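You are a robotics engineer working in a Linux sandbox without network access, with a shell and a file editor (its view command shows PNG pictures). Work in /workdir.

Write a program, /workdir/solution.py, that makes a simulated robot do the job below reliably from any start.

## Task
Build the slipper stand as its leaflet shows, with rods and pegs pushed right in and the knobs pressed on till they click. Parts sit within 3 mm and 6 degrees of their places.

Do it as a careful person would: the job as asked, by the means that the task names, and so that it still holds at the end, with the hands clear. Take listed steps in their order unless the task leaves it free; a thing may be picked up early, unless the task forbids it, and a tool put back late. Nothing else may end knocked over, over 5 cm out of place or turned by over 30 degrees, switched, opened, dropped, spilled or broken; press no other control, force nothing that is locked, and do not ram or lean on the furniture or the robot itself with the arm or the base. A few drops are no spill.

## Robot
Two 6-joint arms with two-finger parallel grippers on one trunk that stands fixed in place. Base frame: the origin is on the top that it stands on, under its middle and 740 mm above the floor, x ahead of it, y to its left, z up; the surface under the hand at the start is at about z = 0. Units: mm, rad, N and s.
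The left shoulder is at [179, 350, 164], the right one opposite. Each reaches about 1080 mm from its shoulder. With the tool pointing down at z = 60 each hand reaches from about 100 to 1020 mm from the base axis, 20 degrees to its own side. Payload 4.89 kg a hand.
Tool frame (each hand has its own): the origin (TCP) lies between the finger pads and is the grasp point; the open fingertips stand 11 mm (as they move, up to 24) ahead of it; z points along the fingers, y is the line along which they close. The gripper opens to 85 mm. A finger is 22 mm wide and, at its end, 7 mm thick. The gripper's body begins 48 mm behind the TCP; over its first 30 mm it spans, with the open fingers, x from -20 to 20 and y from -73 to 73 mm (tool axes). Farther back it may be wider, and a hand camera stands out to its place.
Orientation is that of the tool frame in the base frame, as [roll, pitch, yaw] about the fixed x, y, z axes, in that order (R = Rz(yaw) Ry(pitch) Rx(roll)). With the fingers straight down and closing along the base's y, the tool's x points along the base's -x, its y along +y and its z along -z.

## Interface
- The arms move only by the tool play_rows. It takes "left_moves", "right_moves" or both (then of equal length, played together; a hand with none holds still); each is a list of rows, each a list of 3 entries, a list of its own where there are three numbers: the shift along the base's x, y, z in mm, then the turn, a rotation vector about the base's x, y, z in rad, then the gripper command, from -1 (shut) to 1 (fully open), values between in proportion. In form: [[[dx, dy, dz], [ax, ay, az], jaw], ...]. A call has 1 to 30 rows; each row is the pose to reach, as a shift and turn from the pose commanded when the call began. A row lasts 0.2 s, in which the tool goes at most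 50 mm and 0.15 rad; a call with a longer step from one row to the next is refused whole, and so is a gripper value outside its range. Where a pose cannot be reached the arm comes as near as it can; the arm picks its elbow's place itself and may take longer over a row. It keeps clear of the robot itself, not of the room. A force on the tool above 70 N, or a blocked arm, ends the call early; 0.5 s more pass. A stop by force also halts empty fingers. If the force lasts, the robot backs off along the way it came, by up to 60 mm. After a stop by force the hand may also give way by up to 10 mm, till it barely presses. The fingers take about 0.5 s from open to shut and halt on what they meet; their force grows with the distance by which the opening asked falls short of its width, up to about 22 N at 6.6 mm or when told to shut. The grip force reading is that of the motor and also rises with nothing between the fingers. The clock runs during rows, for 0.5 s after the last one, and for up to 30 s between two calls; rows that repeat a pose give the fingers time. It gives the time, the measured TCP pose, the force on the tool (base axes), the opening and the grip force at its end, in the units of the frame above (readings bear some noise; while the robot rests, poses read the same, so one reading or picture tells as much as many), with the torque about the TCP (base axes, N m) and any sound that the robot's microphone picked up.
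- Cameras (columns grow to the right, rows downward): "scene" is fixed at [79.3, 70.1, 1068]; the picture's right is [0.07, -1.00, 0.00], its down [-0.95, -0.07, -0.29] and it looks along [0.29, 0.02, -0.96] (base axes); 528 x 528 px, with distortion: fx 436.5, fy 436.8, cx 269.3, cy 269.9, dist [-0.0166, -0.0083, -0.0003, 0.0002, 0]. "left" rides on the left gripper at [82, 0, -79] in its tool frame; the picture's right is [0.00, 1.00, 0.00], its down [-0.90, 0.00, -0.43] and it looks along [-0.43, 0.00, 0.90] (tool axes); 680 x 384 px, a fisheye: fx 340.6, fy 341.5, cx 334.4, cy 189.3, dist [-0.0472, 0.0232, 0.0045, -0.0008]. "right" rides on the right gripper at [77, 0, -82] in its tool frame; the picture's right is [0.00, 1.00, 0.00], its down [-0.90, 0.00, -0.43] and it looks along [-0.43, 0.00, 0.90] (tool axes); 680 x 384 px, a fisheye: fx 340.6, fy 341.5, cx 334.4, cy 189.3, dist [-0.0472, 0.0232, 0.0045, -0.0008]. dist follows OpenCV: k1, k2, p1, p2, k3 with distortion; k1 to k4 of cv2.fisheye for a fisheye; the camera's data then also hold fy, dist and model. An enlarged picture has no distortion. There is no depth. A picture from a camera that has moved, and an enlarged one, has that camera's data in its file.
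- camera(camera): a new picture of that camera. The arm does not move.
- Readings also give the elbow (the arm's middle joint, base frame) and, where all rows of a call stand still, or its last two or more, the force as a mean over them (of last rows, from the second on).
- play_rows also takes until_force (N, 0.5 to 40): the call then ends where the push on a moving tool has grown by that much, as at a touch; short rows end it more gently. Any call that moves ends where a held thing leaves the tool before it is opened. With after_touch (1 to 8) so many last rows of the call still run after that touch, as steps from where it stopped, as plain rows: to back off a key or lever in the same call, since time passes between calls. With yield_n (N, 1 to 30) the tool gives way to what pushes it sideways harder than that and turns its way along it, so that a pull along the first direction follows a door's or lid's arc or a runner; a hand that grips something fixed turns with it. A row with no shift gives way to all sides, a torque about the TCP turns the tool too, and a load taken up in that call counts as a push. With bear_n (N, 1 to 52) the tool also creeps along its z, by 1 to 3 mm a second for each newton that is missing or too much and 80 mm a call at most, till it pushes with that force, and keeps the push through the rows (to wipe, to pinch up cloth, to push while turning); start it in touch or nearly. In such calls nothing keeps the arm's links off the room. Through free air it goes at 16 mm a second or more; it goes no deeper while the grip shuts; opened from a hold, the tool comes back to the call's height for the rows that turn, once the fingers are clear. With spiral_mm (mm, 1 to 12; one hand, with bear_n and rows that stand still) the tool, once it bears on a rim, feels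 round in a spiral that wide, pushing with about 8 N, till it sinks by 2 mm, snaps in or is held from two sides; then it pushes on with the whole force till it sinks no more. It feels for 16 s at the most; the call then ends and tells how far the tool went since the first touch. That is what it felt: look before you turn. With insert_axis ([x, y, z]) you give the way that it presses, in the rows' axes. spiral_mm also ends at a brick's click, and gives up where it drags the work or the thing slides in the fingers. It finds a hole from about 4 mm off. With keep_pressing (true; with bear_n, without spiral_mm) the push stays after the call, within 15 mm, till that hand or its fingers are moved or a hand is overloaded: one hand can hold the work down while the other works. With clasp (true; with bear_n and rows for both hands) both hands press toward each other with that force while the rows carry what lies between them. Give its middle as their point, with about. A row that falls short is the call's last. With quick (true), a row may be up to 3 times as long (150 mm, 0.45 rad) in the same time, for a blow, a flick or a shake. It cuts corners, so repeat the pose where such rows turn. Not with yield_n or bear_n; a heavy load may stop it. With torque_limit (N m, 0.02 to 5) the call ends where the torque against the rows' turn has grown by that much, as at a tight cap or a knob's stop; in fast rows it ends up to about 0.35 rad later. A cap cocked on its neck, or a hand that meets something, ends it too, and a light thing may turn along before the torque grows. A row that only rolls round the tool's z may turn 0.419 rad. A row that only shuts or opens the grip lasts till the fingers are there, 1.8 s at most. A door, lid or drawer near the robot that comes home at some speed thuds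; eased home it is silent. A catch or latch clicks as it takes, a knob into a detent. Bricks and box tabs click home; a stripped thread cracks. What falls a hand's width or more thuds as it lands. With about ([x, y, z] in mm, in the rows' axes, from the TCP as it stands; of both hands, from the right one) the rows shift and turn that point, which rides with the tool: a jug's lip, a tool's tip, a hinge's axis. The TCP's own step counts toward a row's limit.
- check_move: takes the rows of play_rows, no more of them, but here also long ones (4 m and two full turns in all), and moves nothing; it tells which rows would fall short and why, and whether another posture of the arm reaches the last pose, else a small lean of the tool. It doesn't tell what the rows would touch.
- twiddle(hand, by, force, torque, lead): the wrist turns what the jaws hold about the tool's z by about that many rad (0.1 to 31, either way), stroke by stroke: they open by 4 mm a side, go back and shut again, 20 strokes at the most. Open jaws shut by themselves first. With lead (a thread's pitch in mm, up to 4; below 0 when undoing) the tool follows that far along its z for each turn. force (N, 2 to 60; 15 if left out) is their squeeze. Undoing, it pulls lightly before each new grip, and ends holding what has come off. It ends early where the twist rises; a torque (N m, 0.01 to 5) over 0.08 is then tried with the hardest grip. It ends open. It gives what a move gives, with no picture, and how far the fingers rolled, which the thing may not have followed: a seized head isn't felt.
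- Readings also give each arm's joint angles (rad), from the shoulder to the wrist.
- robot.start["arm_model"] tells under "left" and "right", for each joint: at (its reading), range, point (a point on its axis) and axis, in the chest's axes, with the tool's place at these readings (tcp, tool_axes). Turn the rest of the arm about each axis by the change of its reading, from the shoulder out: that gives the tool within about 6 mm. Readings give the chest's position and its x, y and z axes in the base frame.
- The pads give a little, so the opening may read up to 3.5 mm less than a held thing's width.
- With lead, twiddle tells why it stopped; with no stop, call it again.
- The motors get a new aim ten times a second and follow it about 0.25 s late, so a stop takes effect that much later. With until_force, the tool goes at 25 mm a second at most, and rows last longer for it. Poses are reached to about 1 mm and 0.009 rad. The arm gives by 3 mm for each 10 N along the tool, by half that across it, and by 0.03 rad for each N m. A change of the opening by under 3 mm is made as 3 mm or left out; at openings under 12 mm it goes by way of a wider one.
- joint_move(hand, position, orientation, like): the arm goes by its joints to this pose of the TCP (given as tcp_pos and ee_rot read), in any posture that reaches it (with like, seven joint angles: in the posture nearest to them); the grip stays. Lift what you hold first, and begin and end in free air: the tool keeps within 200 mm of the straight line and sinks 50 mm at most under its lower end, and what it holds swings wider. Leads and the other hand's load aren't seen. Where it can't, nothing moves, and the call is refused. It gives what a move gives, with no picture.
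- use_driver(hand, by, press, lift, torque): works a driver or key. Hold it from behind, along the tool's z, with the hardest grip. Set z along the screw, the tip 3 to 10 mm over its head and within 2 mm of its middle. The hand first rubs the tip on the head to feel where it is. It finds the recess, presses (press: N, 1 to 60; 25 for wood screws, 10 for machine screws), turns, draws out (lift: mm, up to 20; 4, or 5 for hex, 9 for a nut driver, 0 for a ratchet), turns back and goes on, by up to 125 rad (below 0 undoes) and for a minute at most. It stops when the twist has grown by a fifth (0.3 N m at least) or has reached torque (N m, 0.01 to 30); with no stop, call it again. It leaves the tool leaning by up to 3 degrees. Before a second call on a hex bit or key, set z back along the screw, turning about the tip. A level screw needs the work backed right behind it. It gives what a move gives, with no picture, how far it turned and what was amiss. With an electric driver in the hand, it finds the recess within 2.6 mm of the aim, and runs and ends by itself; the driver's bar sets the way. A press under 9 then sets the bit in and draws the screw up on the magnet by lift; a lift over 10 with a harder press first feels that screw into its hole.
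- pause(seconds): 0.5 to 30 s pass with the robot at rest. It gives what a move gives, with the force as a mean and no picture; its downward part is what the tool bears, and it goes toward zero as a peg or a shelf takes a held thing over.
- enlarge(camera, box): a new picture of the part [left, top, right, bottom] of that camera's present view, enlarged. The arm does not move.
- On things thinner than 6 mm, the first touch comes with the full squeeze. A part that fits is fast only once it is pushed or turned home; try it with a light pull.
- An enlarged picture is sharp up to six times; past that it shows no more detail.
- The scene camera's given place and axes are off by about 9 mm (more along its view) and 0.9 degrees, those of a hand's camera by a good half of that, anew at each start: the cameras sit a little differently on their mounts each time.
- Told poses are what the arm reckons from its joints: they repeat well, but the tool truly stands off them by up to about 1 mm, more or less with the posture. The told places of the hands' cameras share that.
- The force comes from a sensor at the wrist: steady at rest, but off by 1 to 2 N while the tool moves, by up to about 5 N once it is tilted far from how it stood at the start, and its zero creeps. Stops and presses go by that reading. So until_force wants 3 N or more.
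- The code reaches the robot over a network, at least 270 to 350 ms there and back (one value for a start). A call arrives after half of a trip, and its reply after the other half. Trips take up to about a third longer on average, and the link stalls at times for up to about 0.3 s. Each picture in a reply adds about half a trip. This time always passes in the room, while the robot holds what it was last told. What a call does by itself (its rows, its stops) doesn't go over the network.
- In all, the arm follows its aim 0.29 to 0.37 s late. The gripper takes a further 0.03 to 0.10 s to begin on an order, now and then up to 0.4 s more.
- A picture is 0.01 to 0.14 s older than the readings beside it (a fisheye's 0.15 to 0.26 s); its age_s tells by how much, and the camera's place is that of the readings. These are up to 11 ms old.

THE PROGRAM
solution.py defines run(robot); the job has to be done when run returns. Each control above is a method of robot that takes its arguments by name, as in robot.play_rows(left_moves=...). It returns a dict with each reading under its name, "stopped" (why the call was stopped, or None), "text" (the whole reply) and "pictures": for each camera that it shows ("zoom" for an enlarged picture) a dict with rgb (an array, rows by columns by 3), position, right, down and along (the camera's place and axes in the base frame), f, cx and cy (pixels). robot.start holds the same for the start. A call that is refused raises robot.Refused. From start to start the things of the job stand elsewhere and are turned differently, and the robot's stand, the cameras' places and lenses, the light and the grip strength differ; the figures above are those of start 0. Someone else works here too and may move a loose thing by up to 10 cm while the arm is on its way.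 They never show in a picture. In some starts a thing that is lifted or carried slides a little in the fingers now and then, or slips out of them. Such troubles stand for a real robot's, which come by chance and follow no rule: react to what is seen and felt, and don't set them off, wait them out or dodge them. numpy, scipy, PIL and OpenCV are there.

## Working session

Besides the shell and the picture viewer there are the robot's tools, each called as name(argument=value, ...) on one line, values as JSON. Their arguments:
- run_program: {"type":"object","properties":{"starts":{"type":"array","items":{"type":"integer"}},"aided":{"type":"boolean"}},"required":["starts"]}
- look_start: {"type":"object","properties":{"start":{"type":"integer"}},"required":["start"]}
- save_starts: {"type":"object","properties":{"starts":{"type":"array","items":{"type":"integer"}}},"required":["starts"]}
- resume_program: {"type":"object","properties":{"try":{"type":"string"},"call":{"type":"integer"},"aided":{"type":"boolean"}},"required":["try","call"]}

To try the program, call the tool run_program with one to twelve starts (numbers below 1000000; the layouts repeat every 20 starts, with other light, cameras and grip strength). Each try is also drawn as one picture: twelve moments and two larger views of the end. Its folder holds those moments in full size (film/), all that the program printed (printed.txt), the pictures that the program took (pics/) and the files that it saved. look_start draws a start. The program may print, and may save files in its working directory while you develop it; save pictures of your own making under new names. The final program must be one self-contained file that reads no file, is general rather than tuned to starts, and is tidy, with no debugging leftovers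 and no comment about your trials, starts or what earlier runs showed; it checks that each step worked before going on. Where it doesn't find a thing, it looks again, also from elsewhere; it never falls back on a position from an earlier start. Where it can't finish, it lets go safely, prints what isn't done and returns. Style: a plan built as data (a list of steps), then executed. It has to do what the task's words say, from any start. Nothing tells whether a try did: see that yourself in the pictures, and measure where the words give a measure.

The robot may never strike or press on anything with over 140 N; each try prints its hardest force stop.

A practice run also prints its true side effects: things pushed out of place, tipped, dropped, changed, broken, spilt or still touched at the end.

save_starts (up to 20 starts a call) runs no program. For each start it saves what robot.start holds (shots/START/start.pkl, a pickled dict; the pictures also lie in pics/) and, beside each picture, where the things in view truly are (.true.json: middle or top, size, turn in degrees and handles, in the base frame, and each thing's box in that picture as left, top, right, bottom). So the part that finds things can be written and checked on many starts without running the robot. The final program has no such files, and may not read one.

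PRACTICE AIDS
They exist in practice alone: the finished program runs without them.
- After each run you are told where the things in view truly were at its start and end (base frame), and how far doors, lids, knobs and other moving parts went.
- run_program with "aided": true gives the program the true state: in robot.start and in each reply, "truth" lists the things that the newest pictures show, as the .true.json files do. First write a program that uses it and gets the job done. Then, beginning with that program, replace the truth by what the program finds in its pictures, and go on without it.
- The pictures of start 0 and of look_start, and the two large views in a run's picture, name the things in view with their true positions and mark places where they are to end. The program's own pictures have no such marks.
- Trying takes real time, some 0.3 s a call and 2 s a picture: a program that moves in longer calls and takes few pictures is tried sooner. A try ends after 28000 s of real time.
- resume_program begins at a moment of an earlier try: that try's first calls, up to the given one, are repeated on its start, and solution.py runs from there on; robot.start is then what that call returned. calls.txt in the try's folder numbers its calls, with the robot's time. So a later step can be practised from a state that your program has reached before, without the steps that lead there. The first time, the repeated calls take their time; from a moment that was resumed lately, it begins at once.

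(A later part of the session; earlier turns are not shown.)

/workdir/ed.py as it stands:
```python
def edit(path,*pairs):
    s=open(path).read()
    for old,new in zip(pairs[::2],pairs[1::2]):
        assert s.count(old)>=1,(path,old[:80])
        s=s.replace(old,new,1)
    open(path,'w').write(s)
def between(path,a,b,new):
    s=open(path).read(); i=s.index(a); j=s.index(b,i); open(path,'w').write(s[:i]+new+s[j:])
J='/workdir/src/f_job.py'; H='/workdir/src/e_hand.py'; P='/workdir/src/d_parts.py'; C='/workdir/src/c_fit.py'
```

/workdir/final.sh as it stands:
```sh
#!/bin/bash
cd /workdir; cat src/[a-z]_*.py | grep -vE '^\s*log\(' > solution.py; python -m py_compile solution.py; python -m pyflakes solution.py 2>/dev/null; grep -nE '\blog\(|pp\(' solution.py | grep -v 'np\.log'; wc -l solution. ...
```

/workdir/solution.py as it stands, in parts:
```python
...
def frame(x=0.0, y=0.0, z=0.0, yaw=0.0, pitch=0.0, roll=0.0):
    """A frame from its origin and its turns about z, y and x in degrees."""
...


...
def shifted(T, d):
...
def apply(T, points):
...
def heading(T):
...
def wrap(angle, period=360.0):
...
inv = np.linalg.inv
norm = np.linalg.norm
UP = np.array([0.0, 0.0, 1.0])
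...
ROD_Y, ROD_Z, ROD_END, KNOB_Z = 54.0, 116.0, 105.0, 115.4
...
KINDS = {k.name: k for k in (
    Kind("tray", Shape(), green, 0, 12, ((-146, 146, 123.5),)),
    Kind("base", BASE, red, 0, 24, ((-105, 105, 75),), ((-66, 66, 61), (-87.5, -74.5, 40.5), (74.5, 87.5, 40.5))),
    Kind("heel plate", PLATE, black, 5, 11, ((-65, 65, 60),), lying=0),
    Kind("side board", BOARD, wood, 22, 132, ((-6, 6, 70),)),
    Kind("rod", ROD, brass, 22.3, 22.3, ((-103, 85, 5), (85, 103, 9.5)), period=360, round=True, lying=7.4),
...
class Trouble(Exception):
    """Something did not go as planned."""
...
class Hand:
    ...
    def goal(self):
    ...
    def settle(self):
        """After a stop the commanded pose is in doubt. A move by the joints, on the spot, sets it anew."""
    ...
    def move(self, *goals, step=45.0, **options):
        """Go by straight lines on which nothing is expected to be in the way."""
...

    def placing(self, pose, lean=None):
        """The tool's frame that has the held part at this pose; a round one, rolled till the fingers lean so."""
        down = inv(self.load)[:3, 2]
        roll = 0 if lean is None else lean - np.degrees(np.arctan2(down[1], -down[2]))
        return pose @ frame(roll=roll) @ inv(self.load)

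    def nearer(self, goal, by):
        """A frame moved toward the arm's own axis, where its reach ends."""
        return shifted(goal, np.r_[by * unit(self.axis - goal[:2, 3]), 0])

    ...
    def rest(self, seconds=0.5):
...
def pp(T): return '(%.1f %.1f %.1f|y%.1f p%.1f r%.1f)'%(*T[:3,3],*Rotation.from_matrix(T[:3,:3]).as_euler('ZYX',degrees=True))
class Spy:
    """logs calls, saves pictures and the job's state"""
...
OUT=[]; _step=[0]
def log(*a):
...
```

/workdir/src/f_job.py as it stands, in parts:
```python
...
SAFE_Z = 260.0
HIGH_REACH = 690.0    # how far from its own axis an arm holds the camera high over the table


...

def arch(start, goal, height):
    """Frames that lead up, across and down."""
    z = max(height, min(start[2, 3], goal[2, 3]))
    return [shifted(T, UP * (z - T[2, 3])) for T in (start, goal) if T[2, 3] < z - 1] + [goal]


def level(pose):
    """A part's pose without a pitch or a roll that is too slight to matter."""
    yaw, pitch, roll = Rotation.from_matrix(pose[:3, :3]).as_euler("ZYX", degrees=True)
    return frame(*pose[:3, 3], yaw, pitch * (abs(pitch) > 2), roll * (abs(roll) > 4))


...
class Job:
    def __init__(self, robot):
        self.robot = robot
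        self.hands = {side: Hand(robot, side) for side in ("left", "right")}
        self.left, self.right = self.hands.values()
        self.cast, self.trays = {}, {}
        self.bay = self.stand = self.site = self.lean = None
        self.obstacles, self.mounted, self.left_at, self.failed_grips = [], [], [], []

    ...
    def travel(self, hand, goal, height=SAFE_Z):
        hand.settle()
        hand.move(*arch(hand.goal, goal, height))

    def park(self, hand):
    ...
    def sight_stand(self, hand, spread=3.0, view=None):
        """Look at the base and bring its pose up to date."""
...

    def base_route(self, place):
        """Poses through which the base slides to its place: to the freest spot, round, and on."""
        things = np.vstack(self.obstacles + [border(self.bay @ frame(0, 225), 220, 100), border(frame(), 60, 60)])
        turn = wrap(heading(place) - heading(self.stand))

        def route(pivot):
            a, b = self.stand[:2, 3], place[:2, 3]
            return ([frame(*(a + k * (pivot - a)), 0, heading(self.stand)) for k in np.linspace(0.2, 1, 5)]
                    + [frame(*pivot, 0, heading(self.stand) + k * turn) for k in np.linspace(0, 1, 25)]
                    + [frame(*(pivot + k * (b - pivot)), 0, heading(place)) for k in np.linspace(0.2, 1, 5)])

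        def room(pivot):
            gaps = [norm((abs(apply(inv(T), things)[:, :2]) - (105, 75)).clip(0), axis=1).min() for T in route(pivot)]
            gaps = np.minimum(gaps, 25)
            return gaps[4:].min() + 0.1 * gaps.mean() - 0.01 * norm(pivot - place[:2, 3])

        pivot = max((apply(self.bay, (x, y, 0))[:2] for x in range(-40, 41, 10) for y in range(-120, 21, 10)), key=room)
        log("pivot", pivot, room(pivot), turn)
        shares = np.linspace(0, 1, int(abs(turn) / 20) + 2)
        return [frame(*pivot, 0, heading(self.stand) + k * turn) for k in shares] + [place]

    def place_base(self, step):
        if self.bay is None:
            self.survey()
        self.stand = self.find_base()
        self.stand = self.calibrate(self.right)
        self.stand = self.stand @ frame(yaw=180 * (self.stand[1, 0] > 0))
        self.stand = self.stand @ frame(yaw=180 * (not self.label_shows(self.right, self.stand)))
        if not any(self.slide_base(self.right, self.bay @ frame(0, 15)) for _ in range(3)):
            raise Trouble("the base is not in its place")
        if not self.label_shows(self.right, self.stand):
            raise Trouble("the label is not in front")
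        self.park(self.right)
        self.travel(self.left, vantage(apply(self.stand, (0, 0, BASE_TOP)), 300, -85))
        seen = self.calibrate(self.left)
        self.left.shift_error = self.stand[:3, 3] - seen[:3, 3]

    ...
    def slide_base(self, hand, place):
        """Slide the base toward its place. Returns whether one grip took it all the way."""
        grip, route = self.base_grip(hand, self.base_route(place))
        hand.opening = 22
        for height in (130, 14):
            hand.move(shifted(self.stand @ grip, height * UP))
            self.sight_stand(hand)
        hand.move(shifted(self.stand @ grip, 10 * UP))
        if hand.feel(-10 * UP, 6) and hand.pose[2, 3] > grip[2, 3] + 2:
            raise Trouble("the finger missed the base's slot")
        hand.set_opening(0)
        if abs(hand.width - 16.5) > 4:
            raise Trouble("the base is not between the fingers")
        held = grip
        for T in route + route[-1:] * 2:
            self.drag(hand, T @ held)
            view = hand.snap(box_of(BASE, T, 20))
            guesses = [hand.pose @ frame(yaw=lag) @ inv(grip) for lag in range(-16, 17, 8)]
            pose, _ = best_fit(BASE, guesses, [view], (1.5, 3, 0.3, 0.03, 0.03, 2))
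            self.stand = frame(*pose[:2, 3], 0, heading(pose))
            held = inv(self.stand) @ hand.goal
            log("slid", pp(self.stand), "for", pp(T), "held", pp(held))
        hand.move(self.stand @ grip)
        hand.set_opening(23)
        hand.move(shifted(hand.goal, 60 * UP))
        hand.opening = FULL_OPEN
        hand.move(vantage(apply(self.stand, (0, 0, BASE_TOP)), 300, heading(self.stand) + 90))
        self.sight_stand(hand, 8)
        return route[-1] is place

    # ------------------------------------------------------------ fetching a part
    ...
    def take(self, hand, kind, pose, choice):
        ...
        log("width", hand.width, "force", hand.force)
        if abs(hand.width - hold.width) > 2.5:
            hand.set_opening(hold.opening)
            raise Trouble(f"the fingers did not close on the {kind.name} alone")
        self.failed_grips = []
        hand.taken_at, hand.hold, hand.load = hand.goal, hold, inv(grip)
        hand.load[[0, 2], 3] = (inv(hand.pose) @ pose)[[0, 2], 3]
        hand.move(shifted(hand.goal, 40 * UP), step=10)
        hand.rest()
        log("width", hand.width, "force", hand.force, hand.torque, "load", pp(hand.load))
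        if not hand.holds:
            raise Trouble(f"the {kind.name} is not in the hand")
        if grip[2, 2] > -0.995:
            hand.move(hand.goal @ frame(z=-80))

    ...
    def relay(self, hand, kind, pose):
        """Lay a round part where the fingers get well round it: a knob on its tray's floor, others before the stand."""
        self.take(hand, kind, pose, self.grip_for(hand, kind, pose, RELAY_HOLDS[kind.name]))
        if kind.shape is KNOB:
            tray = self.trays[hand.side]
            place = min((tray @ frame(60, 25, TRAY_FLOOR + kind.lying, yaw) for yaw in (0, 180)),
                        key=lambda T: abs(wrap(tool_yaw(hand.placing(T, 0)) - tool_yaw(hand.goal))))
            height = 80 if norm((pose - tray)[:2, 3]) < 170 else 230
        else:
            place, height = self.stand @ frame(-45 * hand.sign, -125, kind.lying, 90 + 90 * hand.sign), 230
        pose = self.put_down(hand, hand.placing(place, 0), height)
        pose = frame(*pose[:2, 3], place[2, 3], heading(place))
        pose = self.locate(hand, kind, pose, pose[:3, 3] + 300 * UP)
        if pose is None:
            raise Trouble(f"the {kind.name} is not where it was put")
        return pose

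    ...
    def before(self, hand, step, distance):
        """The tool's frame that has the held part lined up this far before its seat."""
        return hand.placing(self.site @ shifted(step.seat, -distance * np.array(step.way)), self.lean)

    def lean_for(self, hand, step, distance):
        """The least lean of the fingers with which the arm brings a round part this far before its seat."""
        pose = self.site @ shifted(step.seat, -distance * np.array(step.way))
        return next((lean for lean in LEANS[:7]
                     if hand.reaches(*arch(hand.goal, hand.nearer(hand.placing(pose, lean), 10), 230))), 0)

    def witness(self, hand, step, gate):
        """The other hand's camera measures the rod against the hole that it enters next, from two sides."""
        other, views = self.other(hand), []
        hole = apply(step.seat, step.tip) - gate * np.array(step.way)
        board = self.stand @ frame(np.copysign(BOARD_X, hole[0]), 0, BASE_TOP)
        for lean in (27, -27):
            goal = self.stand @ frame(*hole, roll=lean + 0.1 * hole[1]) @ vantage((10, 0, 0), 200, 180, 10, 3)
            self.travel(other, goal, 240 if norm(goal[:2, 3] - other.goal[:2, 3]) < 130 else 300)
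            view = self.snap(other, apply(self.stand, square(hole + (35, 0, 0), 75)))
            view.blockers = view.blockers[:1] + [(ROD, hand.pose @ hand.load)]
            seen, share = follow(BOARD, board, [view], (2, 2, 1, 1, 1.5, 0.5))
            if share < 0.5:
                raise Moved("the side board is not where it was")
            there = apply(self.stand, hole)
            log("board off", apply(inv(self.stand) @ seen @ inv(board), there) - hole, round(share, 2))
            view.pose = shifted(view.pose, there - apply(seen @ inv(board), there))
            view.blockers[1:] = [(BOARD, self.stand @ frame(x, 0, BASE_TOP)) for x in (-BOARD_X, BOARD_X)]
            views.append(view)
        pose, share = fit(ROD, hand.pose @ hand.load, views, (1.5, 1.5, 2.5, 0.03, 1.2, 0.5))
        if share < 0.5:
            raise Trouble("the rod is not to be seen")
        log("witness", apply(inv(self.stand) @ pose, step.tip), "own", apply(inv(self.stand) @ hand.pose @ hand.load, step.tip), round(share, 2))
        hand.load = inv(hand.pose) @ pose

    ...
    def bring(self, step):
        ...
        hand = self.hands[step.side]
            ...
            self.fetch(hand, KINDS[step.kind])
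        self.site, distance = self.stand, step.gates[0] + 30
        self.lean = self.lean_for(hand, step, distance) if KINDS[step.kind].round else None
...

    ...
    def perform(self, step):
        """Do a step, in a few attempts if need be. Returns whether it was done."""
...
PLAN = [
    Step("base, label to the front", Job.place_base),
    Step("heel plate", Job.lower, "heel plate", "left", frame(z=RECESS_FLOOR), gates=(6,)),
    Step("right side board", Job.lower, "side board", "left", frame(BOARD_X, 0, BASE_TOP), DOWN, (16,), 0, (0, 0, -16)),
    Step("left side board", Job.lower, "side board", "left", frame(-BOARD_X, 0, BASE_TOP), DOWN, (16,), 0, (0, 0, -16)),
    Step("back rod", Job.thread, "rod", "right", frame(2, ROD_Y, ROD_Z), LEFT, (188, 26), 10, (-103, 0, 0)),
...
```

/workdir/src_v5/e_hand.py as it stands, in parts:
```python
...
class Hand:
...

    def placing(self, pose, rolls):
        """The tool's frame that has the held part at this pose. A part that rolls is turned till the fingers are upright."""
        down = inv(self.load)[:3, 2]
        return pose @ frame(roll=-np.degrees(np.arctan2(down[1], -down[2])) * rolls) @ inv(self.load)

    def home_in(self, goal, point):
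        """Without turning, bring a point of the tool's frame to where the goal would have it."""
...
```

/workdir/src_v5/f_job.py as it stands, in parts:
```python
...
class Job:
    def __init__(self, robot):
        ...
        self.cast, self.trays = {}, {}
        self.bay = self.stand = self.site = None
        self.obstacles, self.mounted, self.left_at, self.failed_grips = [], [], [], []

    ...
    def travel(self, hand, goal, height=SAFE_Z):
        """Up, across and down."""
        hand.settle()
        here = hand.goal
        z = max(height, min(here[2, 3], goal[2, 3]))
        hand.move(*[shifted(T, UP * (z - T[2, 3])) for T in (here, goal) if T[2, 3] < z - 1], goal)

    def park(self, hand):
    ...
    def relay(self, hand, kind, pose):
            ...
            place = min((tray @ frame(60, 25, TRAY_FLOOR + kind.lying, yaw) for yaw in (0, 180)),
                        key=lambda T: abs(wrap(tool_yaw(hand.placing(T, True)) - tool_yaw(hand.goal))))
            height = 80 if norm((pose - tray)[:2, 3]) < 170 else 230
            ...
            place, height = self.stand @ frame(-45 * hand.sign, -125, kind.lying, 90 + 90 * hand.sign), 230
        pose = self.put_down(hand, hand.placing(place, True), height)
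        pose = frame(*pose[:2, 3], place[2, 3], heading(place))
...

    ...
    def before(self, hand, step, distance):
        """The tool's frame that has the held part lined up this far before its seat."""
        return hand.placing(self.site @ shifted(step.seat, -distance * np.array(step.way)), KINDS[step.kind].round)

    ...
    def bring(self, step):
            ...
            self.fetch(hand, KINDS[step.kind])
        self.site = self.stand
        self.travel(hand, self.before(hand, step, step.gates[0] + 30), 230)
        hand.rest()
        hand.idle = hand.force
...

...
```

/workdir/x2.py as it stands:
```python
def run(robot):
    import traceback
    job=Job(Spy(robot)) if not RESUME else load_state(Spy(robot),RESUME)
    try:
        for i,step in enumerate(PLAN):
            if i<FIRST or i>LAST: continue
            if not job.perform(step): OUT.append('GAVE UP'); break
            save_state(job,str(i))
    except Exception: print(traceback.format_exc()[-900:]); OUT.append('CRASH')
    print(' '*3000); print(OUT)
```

```bash
cd /workdir && python - <<'E'
from ed import *
between(H,'''    def placing(self, pose, lean=None):''','''    def nearer(''','''    def placing(self, pose, rolls):
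        """The tool's frame that has the held part at this pose; a part that rolls, with the fingers upright."""
        down = inv(self.load)[:3, 2]
        return pose @ frame(roll=-np.degrees(np.arctan2(down[1], -down[2])) * rolls) @ inv(self.load)

''')
edit(H,'''"""A frame moved toward the arm's own axis, where its reach ends."""''','''"""A frame moved toward the arm's own axis."""''')
between(J,'''    def lean_for(''','''    def witness(''','')
between(J,'''def arch(''','''def level(pose):''','''def near(a, b, distance, turn):
    return norm((a - b)[:2, 3]) < distance and abs(wrap(heading(a) - heading(b))) < turn


''')
between(J,'''        self.site, distance = self.stand''','''        hand.rest()
        hand.idle''','''        self.site = self.stand
        self.travel(hand, self.before(hand, step, step.gates[0] + 30), 230)
''')
edit(J,'''        hand.settle()
        hand.move(*arch(hand.goal, goal, height))
''','''        """Up, across and down."""
        hand.settle()
        here = hand.goal
        z = max(height, min(here[2, 3], goal[2, 3]))
        hand.move(*[shifted(T, UP * (z - T[2, 3])) for T in (here, goal) if T[2, 3] < z - 1], goal)
''','hand.placing(T, 0)','hand.placing(T, True)','hand.placing(place, 0)','hand.placing(place, True)',
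'np.array(step.way)), self.lean)','np.array(step.way)), KINDS[step.kind].round)',
'self.site = self.lean = None','self.site = None',
'''HIGH_REACH = 690.0    # how far from its own axis an arm holds the camera high over the table
''','''LOW_REACH = 235.0     # how near its own axis an arm holds the fingers straight down
HIGH_REACH = 690.0    # how far from it an arm holds the camera high over the table
''',
'''    def base_route(self, place):''','''    def base_place(self):
        """Between the trays; turned a little where the front rod would else set out too near the right arm's foot."""
        places = [self.bay @ frame(0, 15, 0, turn) for turn in range(0, 11, 2)]
        return max(places, key=lambda T: min(LOW_REACH, norm(apply(T, (316, -ROD_Y, 0))[:2] - self.right.axis)))

    def base_route(self, place):''',
'''        if not any(self.slide_base(self.right, self.bay @ frame(0, 15)) for _ in range(3)):
            raise Trouble("the base is not in its place")
''','''        place = self.base_place()
        for _ in range(4):
            if near(self.stand, place, 12, 4):
                break
            self.slide_base(self.right, place)
        if not near(self.stand, place, 30, 12):
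            raise Trouble("the base is not in its place")
''','''        """Slide the base toward its place. Returns whether one grip took it all the way."""
''','''        """Slide the base toward its place. It twists in the pinch, so it is watched on the way."""
''','''route + route[-1:] * 2:''','''route + route[-1:] * 4:''',
'''            log("slid", pp(self.stand), "for", pp(T), "held", pp(held))
''','''            log("slid", pp(self.stand), "for", pp(T), "held", pp(held))
            if T is route[-1] and near(self.stand, T, 7, 2):
                break
''','''        self.sight_stand(hand, 8)
        return route[-1] is place
''','''        self.sight_stand(hand, 8)
''')
E
./mk.sh 0 0 3; sed -i "s/    print(' '\*3000); print(OUT)/    print(' '*1600); print(OUT)/" x2.py; cat > x8.py <<'E'
def run(robot):
    import traceback
    job=Job(Spy(robot))
    try:
        ok=job.perform(PLAN[0]); OUT.append((ok,pp(inv(job.base_place())@job.stand),job.robot.n))
    except Exception: print(traceback.format_exc()[-900:]); OUT.append('CRASH')
    print(' '*3000); print(OUT)
E
X=x8.py ./mk.sh 0 0 3; python -m py_compile solution.py; diff src_v5/f_job.py src/f_job.py | wc -l
```

```text
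138
```

run_program(starts=[74,94,22,62,51,68])

```text
start 74: the program ran to its end; ended at 104 s after 57 calls; force stops 0; side effects: none; picture: runs/046_start74/film.png
truly, at the start (base frame, mm): slipper stand base middle [186.0, -14.0, 12.0], turned -102.0 degrees; heel plate middle [313.0, 254.0, 20.0], turned -90.0 degrees; cross rail middle [319.0, -295.0, 19.0], turned 90.0 degrees; slipper sign middle [361.0, -256.0, 22.0], turned -90.0 degrees; side board middle [307.0, 427.0, 86.0], turned -90.0 degrees; brass rod middle [180.0, -318.0, 22.0], turned 0.0 degrees; locking peg middle [188.0, 234.0, 22.0], turned -179.0 degrees; side board middle [307.0, 366.0, 86.0], turned -90.0 degrees; brass rod middle [225.0, -318.0, 22.0], turned 0.0 degrees; locking peg middle [361.0, -396.0, 22.0], turned -172.0 degrees; rod knob middle [188.0, 397.0, 22.0], turned 0.0 degrees; rod knob middle [188.0, 327.0, 22.0], turned 0.0 degrees; slipper stand leaflet middle [495.0, 0.0, 133.0], turned -90.0 degrees; rod tray middle [273.0, -316.0, 10.0], turned -90.0 degrees; blue plug middle [471.0, -697.0, 8.0], turned -90.0 degrees
truly, at the end (base frame, mm): slipper stand base middle [286.0, 1.0, 12.0], turned -82.0 degrees; heel plate middle [313.0, 254.0, 20.0], turned -90.0 degrees; cross rail middle [319.0, -295.0, 19.0], turned 90.0 degrees; slipper sign middle [361.0, -256.0, 22.0], turned -90.0 degrees; side board middle [307.0, 427.0, 86.0], turned -90.0 degrees; brass rod middle [180.0, -318.0, 22.0], turned 0.0 degrees; locking peg middle [188.0, 234.0, 22.0], turned -179.0 degrees; side board middle [307.0, 366.0, 86.0], turned -90.0 degrees; brass rod middle [225.0, -318.0, 22.0], turned 0.0 degrees; locking peg middle [361.0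, -396.0, 22.0], turned -172.0 degrees; rod knob middle [188.0, 397.0, 22.0], turned 0.0 degrees; rod knob middle [188.0, 327.0, 22.0], turned 0.0 degrees; slipper stand leaflet middle [495.0, 0.0, 133.0], turned -90.0 degrees; rod tray middle [273.0, -316.0, 10.0], turned -90.0 degrees; board tray middle [272.0, 315.0, 11.0], turned -90.0 degrees
                                                                                                                                                                                                                                                                                                                                                                                                                                                                                                                                                                                                                                                                                                                                                                                                                                                                                                                                                                                                                                                                                                                                                                                                                                                                                                                                                                                                                                                                                                                                                                                                                                                                                                                                                                                                                                                                                                                                                                                                                                                                                                                                  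                                                                                                                                                                                                                                                                                                                                                                                                                  
[(True, '(1.1 -2.9 0.0|y-0.2 p0.0 r0.0)', 57)]

start 94: the program ran to its end; ended at 112 s after 69 calls; force stops 0; side effects: none; picture: runs/046_start94/film.png
truly, at the start (base frame, mm): slipper stand base middle [186.0, -14.0, 12.0], turned -102.0 degrees; heel plate middle [313.0, 254.0, 20.0], turned -90.0 degrees; cross rail middle [319.0, -295.0, 19.0], turned 90.0 degrees; slipper sign middle [361.0, -256.0, 22.0], turned -90.0 degrees; side board middle [307.0, 427.0, 86.0], turned -90.0 degrees; brass rod middle [180.0, -318.0, 22.0], turned 0.0 degrees; locking peg middle [188.0, 234.0, 22.0], turned -179.0 degrees; side board middle [307.0, 366.0, 86.0], turned -90.0 degrees; brass rod middle [225.0, -318.0, 22.0], turned 0.0 degrees; locking peg middle [361.0, -396.0, 22.0], turned -172.0 degrees; rod knob middle [188.0, 397.0, 22.0], turned 0.0 degrees; rod knob middle [188.0, 327.0, 22.0], turned 0.0 degrees; slipper stand leaflet middle [495.0, 0.0, 133.0], turned -90.0 degrees; rod tray middle [273.0, -316.0, 10.0], turned -90.0 degrees; blue plug middle [471.0, -697.0, 8.0], turned -90.0 degrees
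truly, at the end (base frame, mm): slipper stand base middle [274.0, 1.0, 12.0], turned -83.0 degrees; heel plate middle [313.0, 254.0, 20.0], turned -90.0 degrees; cross rail middle [319.0, -295.0, 19.0], turned 90.0 degrees; slipper sign middle [361.0, -256.0, 22.0], turned -90.0 degrees; side board middle [307.0, 427.0, 86.0], turned -90.0 degrees; brass rod middle [180.0, -318.0, 22.0], turned 0.0 degrees; locking peg middle [188.0, 234.0, 22.0], turned -179.0 degrees; side board middle [307.0, 366.0, 86.0], turned -90.0 degrees; brass rod middle [225.0, -318.0, 22.0], turned 0.0 degrees; locking peg middle [361.0, -396.0, 22.0], turned -172.0 degrees; rod knob middle [188.0, 397.0, 22.0], turned 0.0 degrees; rod knob middle [188.0, 327.0, 22.0], turned 0.0 degrees; slipper stand leaflet middle [495.0, 0.0, 133.0], turned -90.0 degrees; rod tray middle [273.0, -316.0, 10.0], turned -90.0 degrees; board tray middle [272.0, 315.0, 11.0], turned -90.0 degrees
                                                                                                                                                                                                                                                                                                                                                                                                                                                                                                                                                                                                                                                                                                                                                                                                                                                                                                                                                                                                                                                                                                                                                                                                                                                                                                                                                                                                                                                                                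                                                                                                                                                                                                                                                                                                                                                                                                                                                                                                                                                                                                                                                                                                                                                                                                                                                                                                                                                                                                                                                                   
[(True, '(-1.3 -7.7 0.0|y-1.0 p0.0 r0.0)', 69)]

start 22: the program ran to its end; ended at 145 s after 84 calls; force stops 0; side effects: none; picture: runs/046_start22/film.png
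truly, at the start (base frame, mm): slipper stand base middle [200.0, 41.0, 12.0], turned 100.0 degrees; heel plate middle [459.0, 282.0, 20.0], turned -97.0 degrees; cross rail middle [371.0, -282.0, 20.0], turned -97.0 degrees; slipper sign middle [448.0, -230.0, 22.0], turned -97.0 degrees; side board middle [473.0, 453.0, 86.0], turned -97.0 degrees; brass rod middle [261.0, -272.0, 22.0], turned -7.0 degrees; locking peg middle [332.0, 276.0, 22.0], turned 174.0 degrees; side board middle [466.0, 393.0, 86.0], turned -97.0 degrees; brass rod middle [306.0, -277.0, 22.0], turned -7.0 degrees; locking peg middle [432.0, -370.0, 22.0], turned -178.0 degrees; rod knob middle [352.0, 438.0, 22.0], turned -6.0 degrees; rod knob middle [344.0, 368.0, 22.0], turned -6.0 degrees; slipper stand leaflet middle [610.0, 8.0, 133.0], turned -97.0 degrees; rod tray middle [353.0, -280.0, 10.0], turned -97.0 degrees; board tray middle [426.0, 346.0, 11.0], turned -97.0 degrees
truly, at the end (base frame, mm): slipper stand base middle [404.0, 37.0, 12.0], turned -95.0 degrees; heel plate middle [459.0, 282.0, 20.0], turned -97.0 degrees; cross rail middle [371.0, -282.0, 20.0], turned -97.0 degrees; slipper sign middle [448.0, -230.0, 22.0], turned -97.0 degrees; side board middle [473.0, 453.0, 86.0], turned -97.0 degrees; brass rod middle [261.0, -272.0, 22.0], turned -7.0 degrees; locking peg middle [332.0, 276.0, 22.0], turned 174.0 degrees; side board middle [466.0, 393.0, 86.0], turned -97.0 degrees; brass rod middle [306.0, -277.0, 22.0], turned -7.0 degrees; locking peg middle [432.0, -370.0, 22.0], turned -178.0 degrees; rod knob middle [352.0, 438.0, 22.0], turned -6.0 degrees; rod knob middle [344.0, 368.0, 22.0], turned -6.0 degrees; slipper stand leaflet middle [610.0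, 8.0, 133.0], turned -97.0 degrees; rod tray middle [353.0, -280.0, 10.0], turned -97.0 degrees; board tray middle [426.0, 346.0, 11.0], turned -97.0 degrees
                                                                                                                                                                                                                                                                                                                                                                                                                                                                                                                                                                                                                                                                                                                                                                                                                                                                                                                                                                                                                                                                                                                                                                                                                                                                                                                                                                                                                                                                                                                                                                                                                                                                                                                                                                                                                                                                                                                                                                                                                                                                                                                                                                                                                                                                                                                                 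                                                                                                                                                                                                                     
[(True, '(0.1 0.6 0.0|y0.7 p0.0 r0.0)', 84)]

start 62: the program ran to its end; ended at 149 s after 84 calls; force stops 0; side effects: none; picture: runs/046_start62/film.png
truly, at the start (base frame, mm): slipper stand base middle [200.0, 41.0, 12.0], turned 100.0 degrees; heel plate middle [459.0, 282.0, 20.0], turned -97.0 degrees; cross rail middle [371.0, -282.0, 20.0], turned -97.0 degrees; slipper sign middle [448.0, -230.0, 22.0], turned -97.0 degrees; side board middle [473.0, 453.0, 86.0], turned -97.0 degrees; brass rod middle [261.0, -272.0, 22.0], turned -7.0 degrees; locking peg middle [332.0, 276.0, 22.0], turned 174.0 degrees; side board middle [466.0, 393.0, 86.0], turned -97.0 degrees; brass rod middle [306.0, -277.0, 22.0], turned -7.0 degrees; locking peg middle [432.0, -370.0, 22.0], turned -178.0 degrees; rod knob middle [352.0, 438.0, 22.0], turned -6.0 degrees; rod knob middle [344.0, 368.0, 22.0], turned -6.0 degrees; slipper stand leaflet middle [610.0, 8.0, 133.0], turned -97.0 degrees; rod tray middle [353.0, -280.0, 10.0], turned -97.0 degrees; board tray middle [426.0, 346.0, 11.0], turned -97.0 degrees
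truly, at the end (base frame, mm): slipper stand base middle [400.0, 38.0, 12.0], turned -96.0 degrees; heel plate middle [459.0, 282.0, 20.0], turned -97.0 degrees; cross rail middle [371.0, -282.0, 20.0], turned -97.0 degrees; slipper sign middle [448.0, -230.0, 22.0], turned -97.0 degrees; side board middle [473.0, 453.0, 86.0], turned -97.0 degrees; brass rod middle [261.0, -272.0, 22.0], turned -7.0 degrees; locking peg middle [332.0, 276.0, 22.0], turned 174.0 degrees; side board middle [466.0, 393.0, 86.0], turned -97.0 degrees; brass rod middle [306.0, -277.0, 22.0], turned -7.0 degrees; locking peg middle [432.0, -370.0, 22.0], turned -178.0 degrees; rod knob middle [352.0, 438.0, 22.0], turned -6.0 degrees; rod knob middle [344.0, 368.0, 22.0], turned -6.0 degrees; slipper stand leaflet middle [610.0, 8.0, 133.0], turned -97.0 degrees; rod tray middle [353.0, -280.0, 10.0], turned -97.0 degrees; board tray middle [426.0, 346.0, 11.0], turned -97.0 degrees
                                                                                                                                                                                                                                                                                                                                                                                                                                                                                                                                                                                                                                                                                                                                                                                                                                                                                                                                                                                                                                                                                                                                                                                                                                                                                                                                                                                                                                                                           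                                                                                                                                                                                                                                                                                                                                                                                                                                                                                                                                                                                                                                                                                                                                                                                                                                                                                                                                                                                                                                                                         
[(True, '(-0.0 -3.1 0.0|y0.2 p0.0 r0.0)', 84)]

start 51: the program ran to its end; ended at 122 s after 67 calls; force stops 0; side effects: none; picture: runs/046_start51/film.png
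truly, at the start (base frame, mm): slipper stand base middle [233.0, 54.0, 12.0], turned -134.0 degrees; heel plate middle [423.0, 324.0, 20.0], turned -90.0 degrees; cross rail middle [398.0, -246.0, 20.0], turned -90.0 degrees; slipper sign middle [469.0, -187.0, 22.0], turned -90.0 degrees; side board middle [419.0, 496.0, 86.0], turned -90.0 degrees; brass rod middle [288.0, -248.0, 22.0], turned 0.0 degrees; locking peg middle [298.0, 304.0, 22.0], turned -180.0 degrees; side board middle [419.0, 436.0, 86.0], turned -90.0 degrees; brass rod middle [333.0, -248.0, 22.0], turned 0.0 degrees; locking peg middle [468.0, -327.0, 22.0], turned -172.0 degrees; rod knob middle [300.0, 467.0, 22.0], turned 0.0 degrees; rod knob middle [300.0, 397.0, 22.0], turned 0.0 degrees; slipper stand leaflet middle [604.0, 68.0, 133.0], turned -90.0 degrees; rod tray middle [380.0, -246.0, 10.0], turned -90.0 degrees; board tray middle [383.0, 384.0, 11.0], turned -90.0 degrees
truly, at the end (base frame, mm): slipper stand base middle [382.0, 67.0, 12.0], turned -91.0 degrees; heel plate middle [423.0, 324.0, 20.0], turned -90.0 degrees; cross rail middle [398.0, -246.0, 20.0], turned -90.0 degrees; slipper sign middle [469.0, -187.0, 22.0], turned -90.0 degrees; side board middle [419.0, 496.0, 86.0], turned -90.0 degrees; brass rod middle [288.0, -248.0, 22.0], turned 0.0 degrees; locking peg middle [298.0, 304.0, 22.0], turned -180.0 degrees; side board middle [419.0, 436.0, 86.0], turned -90.0 degrees; brass rod middle [333.0, -248.0, 22.0], turned 0.0 degrees; locking peg middle [468.0, -327.0, 22.0], turned -172.0 degrees; rod knob middle [300.0, 467.0, 22.0], turned 0.0 degrees; rod knob middle [300.0, 397.0, 22.0], turned 0.0 degrees; slipper stand leaflet middle [604.0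, 68.0, 133.0], turned -90.0 degrees; rod tray middle [380.0, -246.0, 10.0], turned -90.0 degrees; board tray middle [383.0, 384.0, 11.0], turned -90.0 degrees
                                                                                                                                                                                                                                                                                                                                                                                                                                                                                                                                                                                                                                                                                                                                                                                                                                                                                                                                                                                                                                                                                                                                                                                                                                                                                                                                                                                                                                                                                                                                                                                                                                                                                                                                                                                                                                                                                                                                                                                                                                                                                                                                                                                                                                                                                                                                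                                                                                                                                                                                                                   
[(True, '(-0.4 -4.9 0.0|y-0.7 p0.0 r0.0)', 67)]

start 68: the program ran to its end; ended at 130 s after 72 calls; force stops 0; side effects: none; picture: runs/046_start68/film.png
truly, at the start (base frame, mm): slipper stand base middle [263.0, 92.0, 12.0], turned 21.0 degrees; heel plate middle [453.0, 352.0, 20.0], turned -95.0 degrees; cross rail middle [378.0, -214.0, 20.0], turned -95.0 degrees; slipper sign middle [453.0, -161.0, 22.0], turned -95.0 degrees; side board middle [464.0, 523.0, 86.0], turned -95.0 degrees; brass rod middle [268.0, -206.0, 22.0], turned -5.0 degrees; locking peg middle [327.0, 343.0, 22.0], turned 175.0 degrees; side board middle [459.0, 463.0, 86.0], turned -95.0 degrees; brass rod middle [313.0, -210.0, 22.0], turned -5.0 degrees; locking peg middle [440.0, -300.0, 22.0], turned -177.0 degrees; rod knob middle [343.0, 505.0, 22.0], turned -5.0 degrees; rod knob middle [336.0, 435.0, 22.0], turned -5.0 degrees; board tray middle [419.0, 415.0, 11.0], turned -95.0 degrees; slipper stand leaflet middle [611.0, 81.0, 133.0], turned -95.0 degrees; rod tray middle [360.0, -212.0, 10.0], turned -95.0 degrees
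truly, at the end (base frame, mm): slipper stand base middle [407.0, 105.0, 12.0], turned -97.0 degrees; heel plate middle [453.0, 352.0, 20.0], turned -95.0 degrees; cross rail middle [378.0, -214.0, 20.0], turned -95.0 degrees; slipper sign middle [453.0, -161.0, 22.0], turned -95.0 degrees; side board middle [464.0, 523.0, 86.0], turned -95.0 degrees; brass rod middle [268.0, -206.0, 22.0], turned -5.0 degrees; locking peg middle [327.0, 343.0, 22.0], turned 175.0 degrees; side board middle [459.0, 463.0, 86.0], turned -95.0 degrees; brass rod middle [313.0, -210.0, 22.0], turned -5.0 degrees; locking peg middle [440.0, -300.0, 22.0], turned -177.0 degrees; rod knob middle [343.0, 505.0, 22.0], turned -5.0 degrees; rod knob middle [336.0, 435.0, 22.0], turned -5.0 degrees; slipper stand leaflet middle [611.0, 81.0, 133.0], turned -95.0 degrees; rod tray middle [360.0, -212.0, 10.0], turned -95.0 degrees; board tray middle [419.0, 415.0, 11.0], turned -95.0 degrees
                                                                                                                                                                                                                                                                                                                                                                                                                                                                                                                                                                                                                                                                                                                                                                                                                                                                                                                                                                                                                                                                                                                                                                                                                                                                                                                                                                                                                                                                         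                                                                                                                                                                                                                                                                                                                                                                                                                                                                                                                                                                                                                                                                                                                                                                                                                                                                                                                                                                                                                                                                           
[(True, '(-0.8 1.7 0.0|y-1.9 p0.0 r0.0)', 72)]
```

```bash
cd /workdir; ./final.sh; awk 'length>120{print FNR": "$0}' solution.py; cp -r src src_v6
```

```text
1566 solution.py
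```

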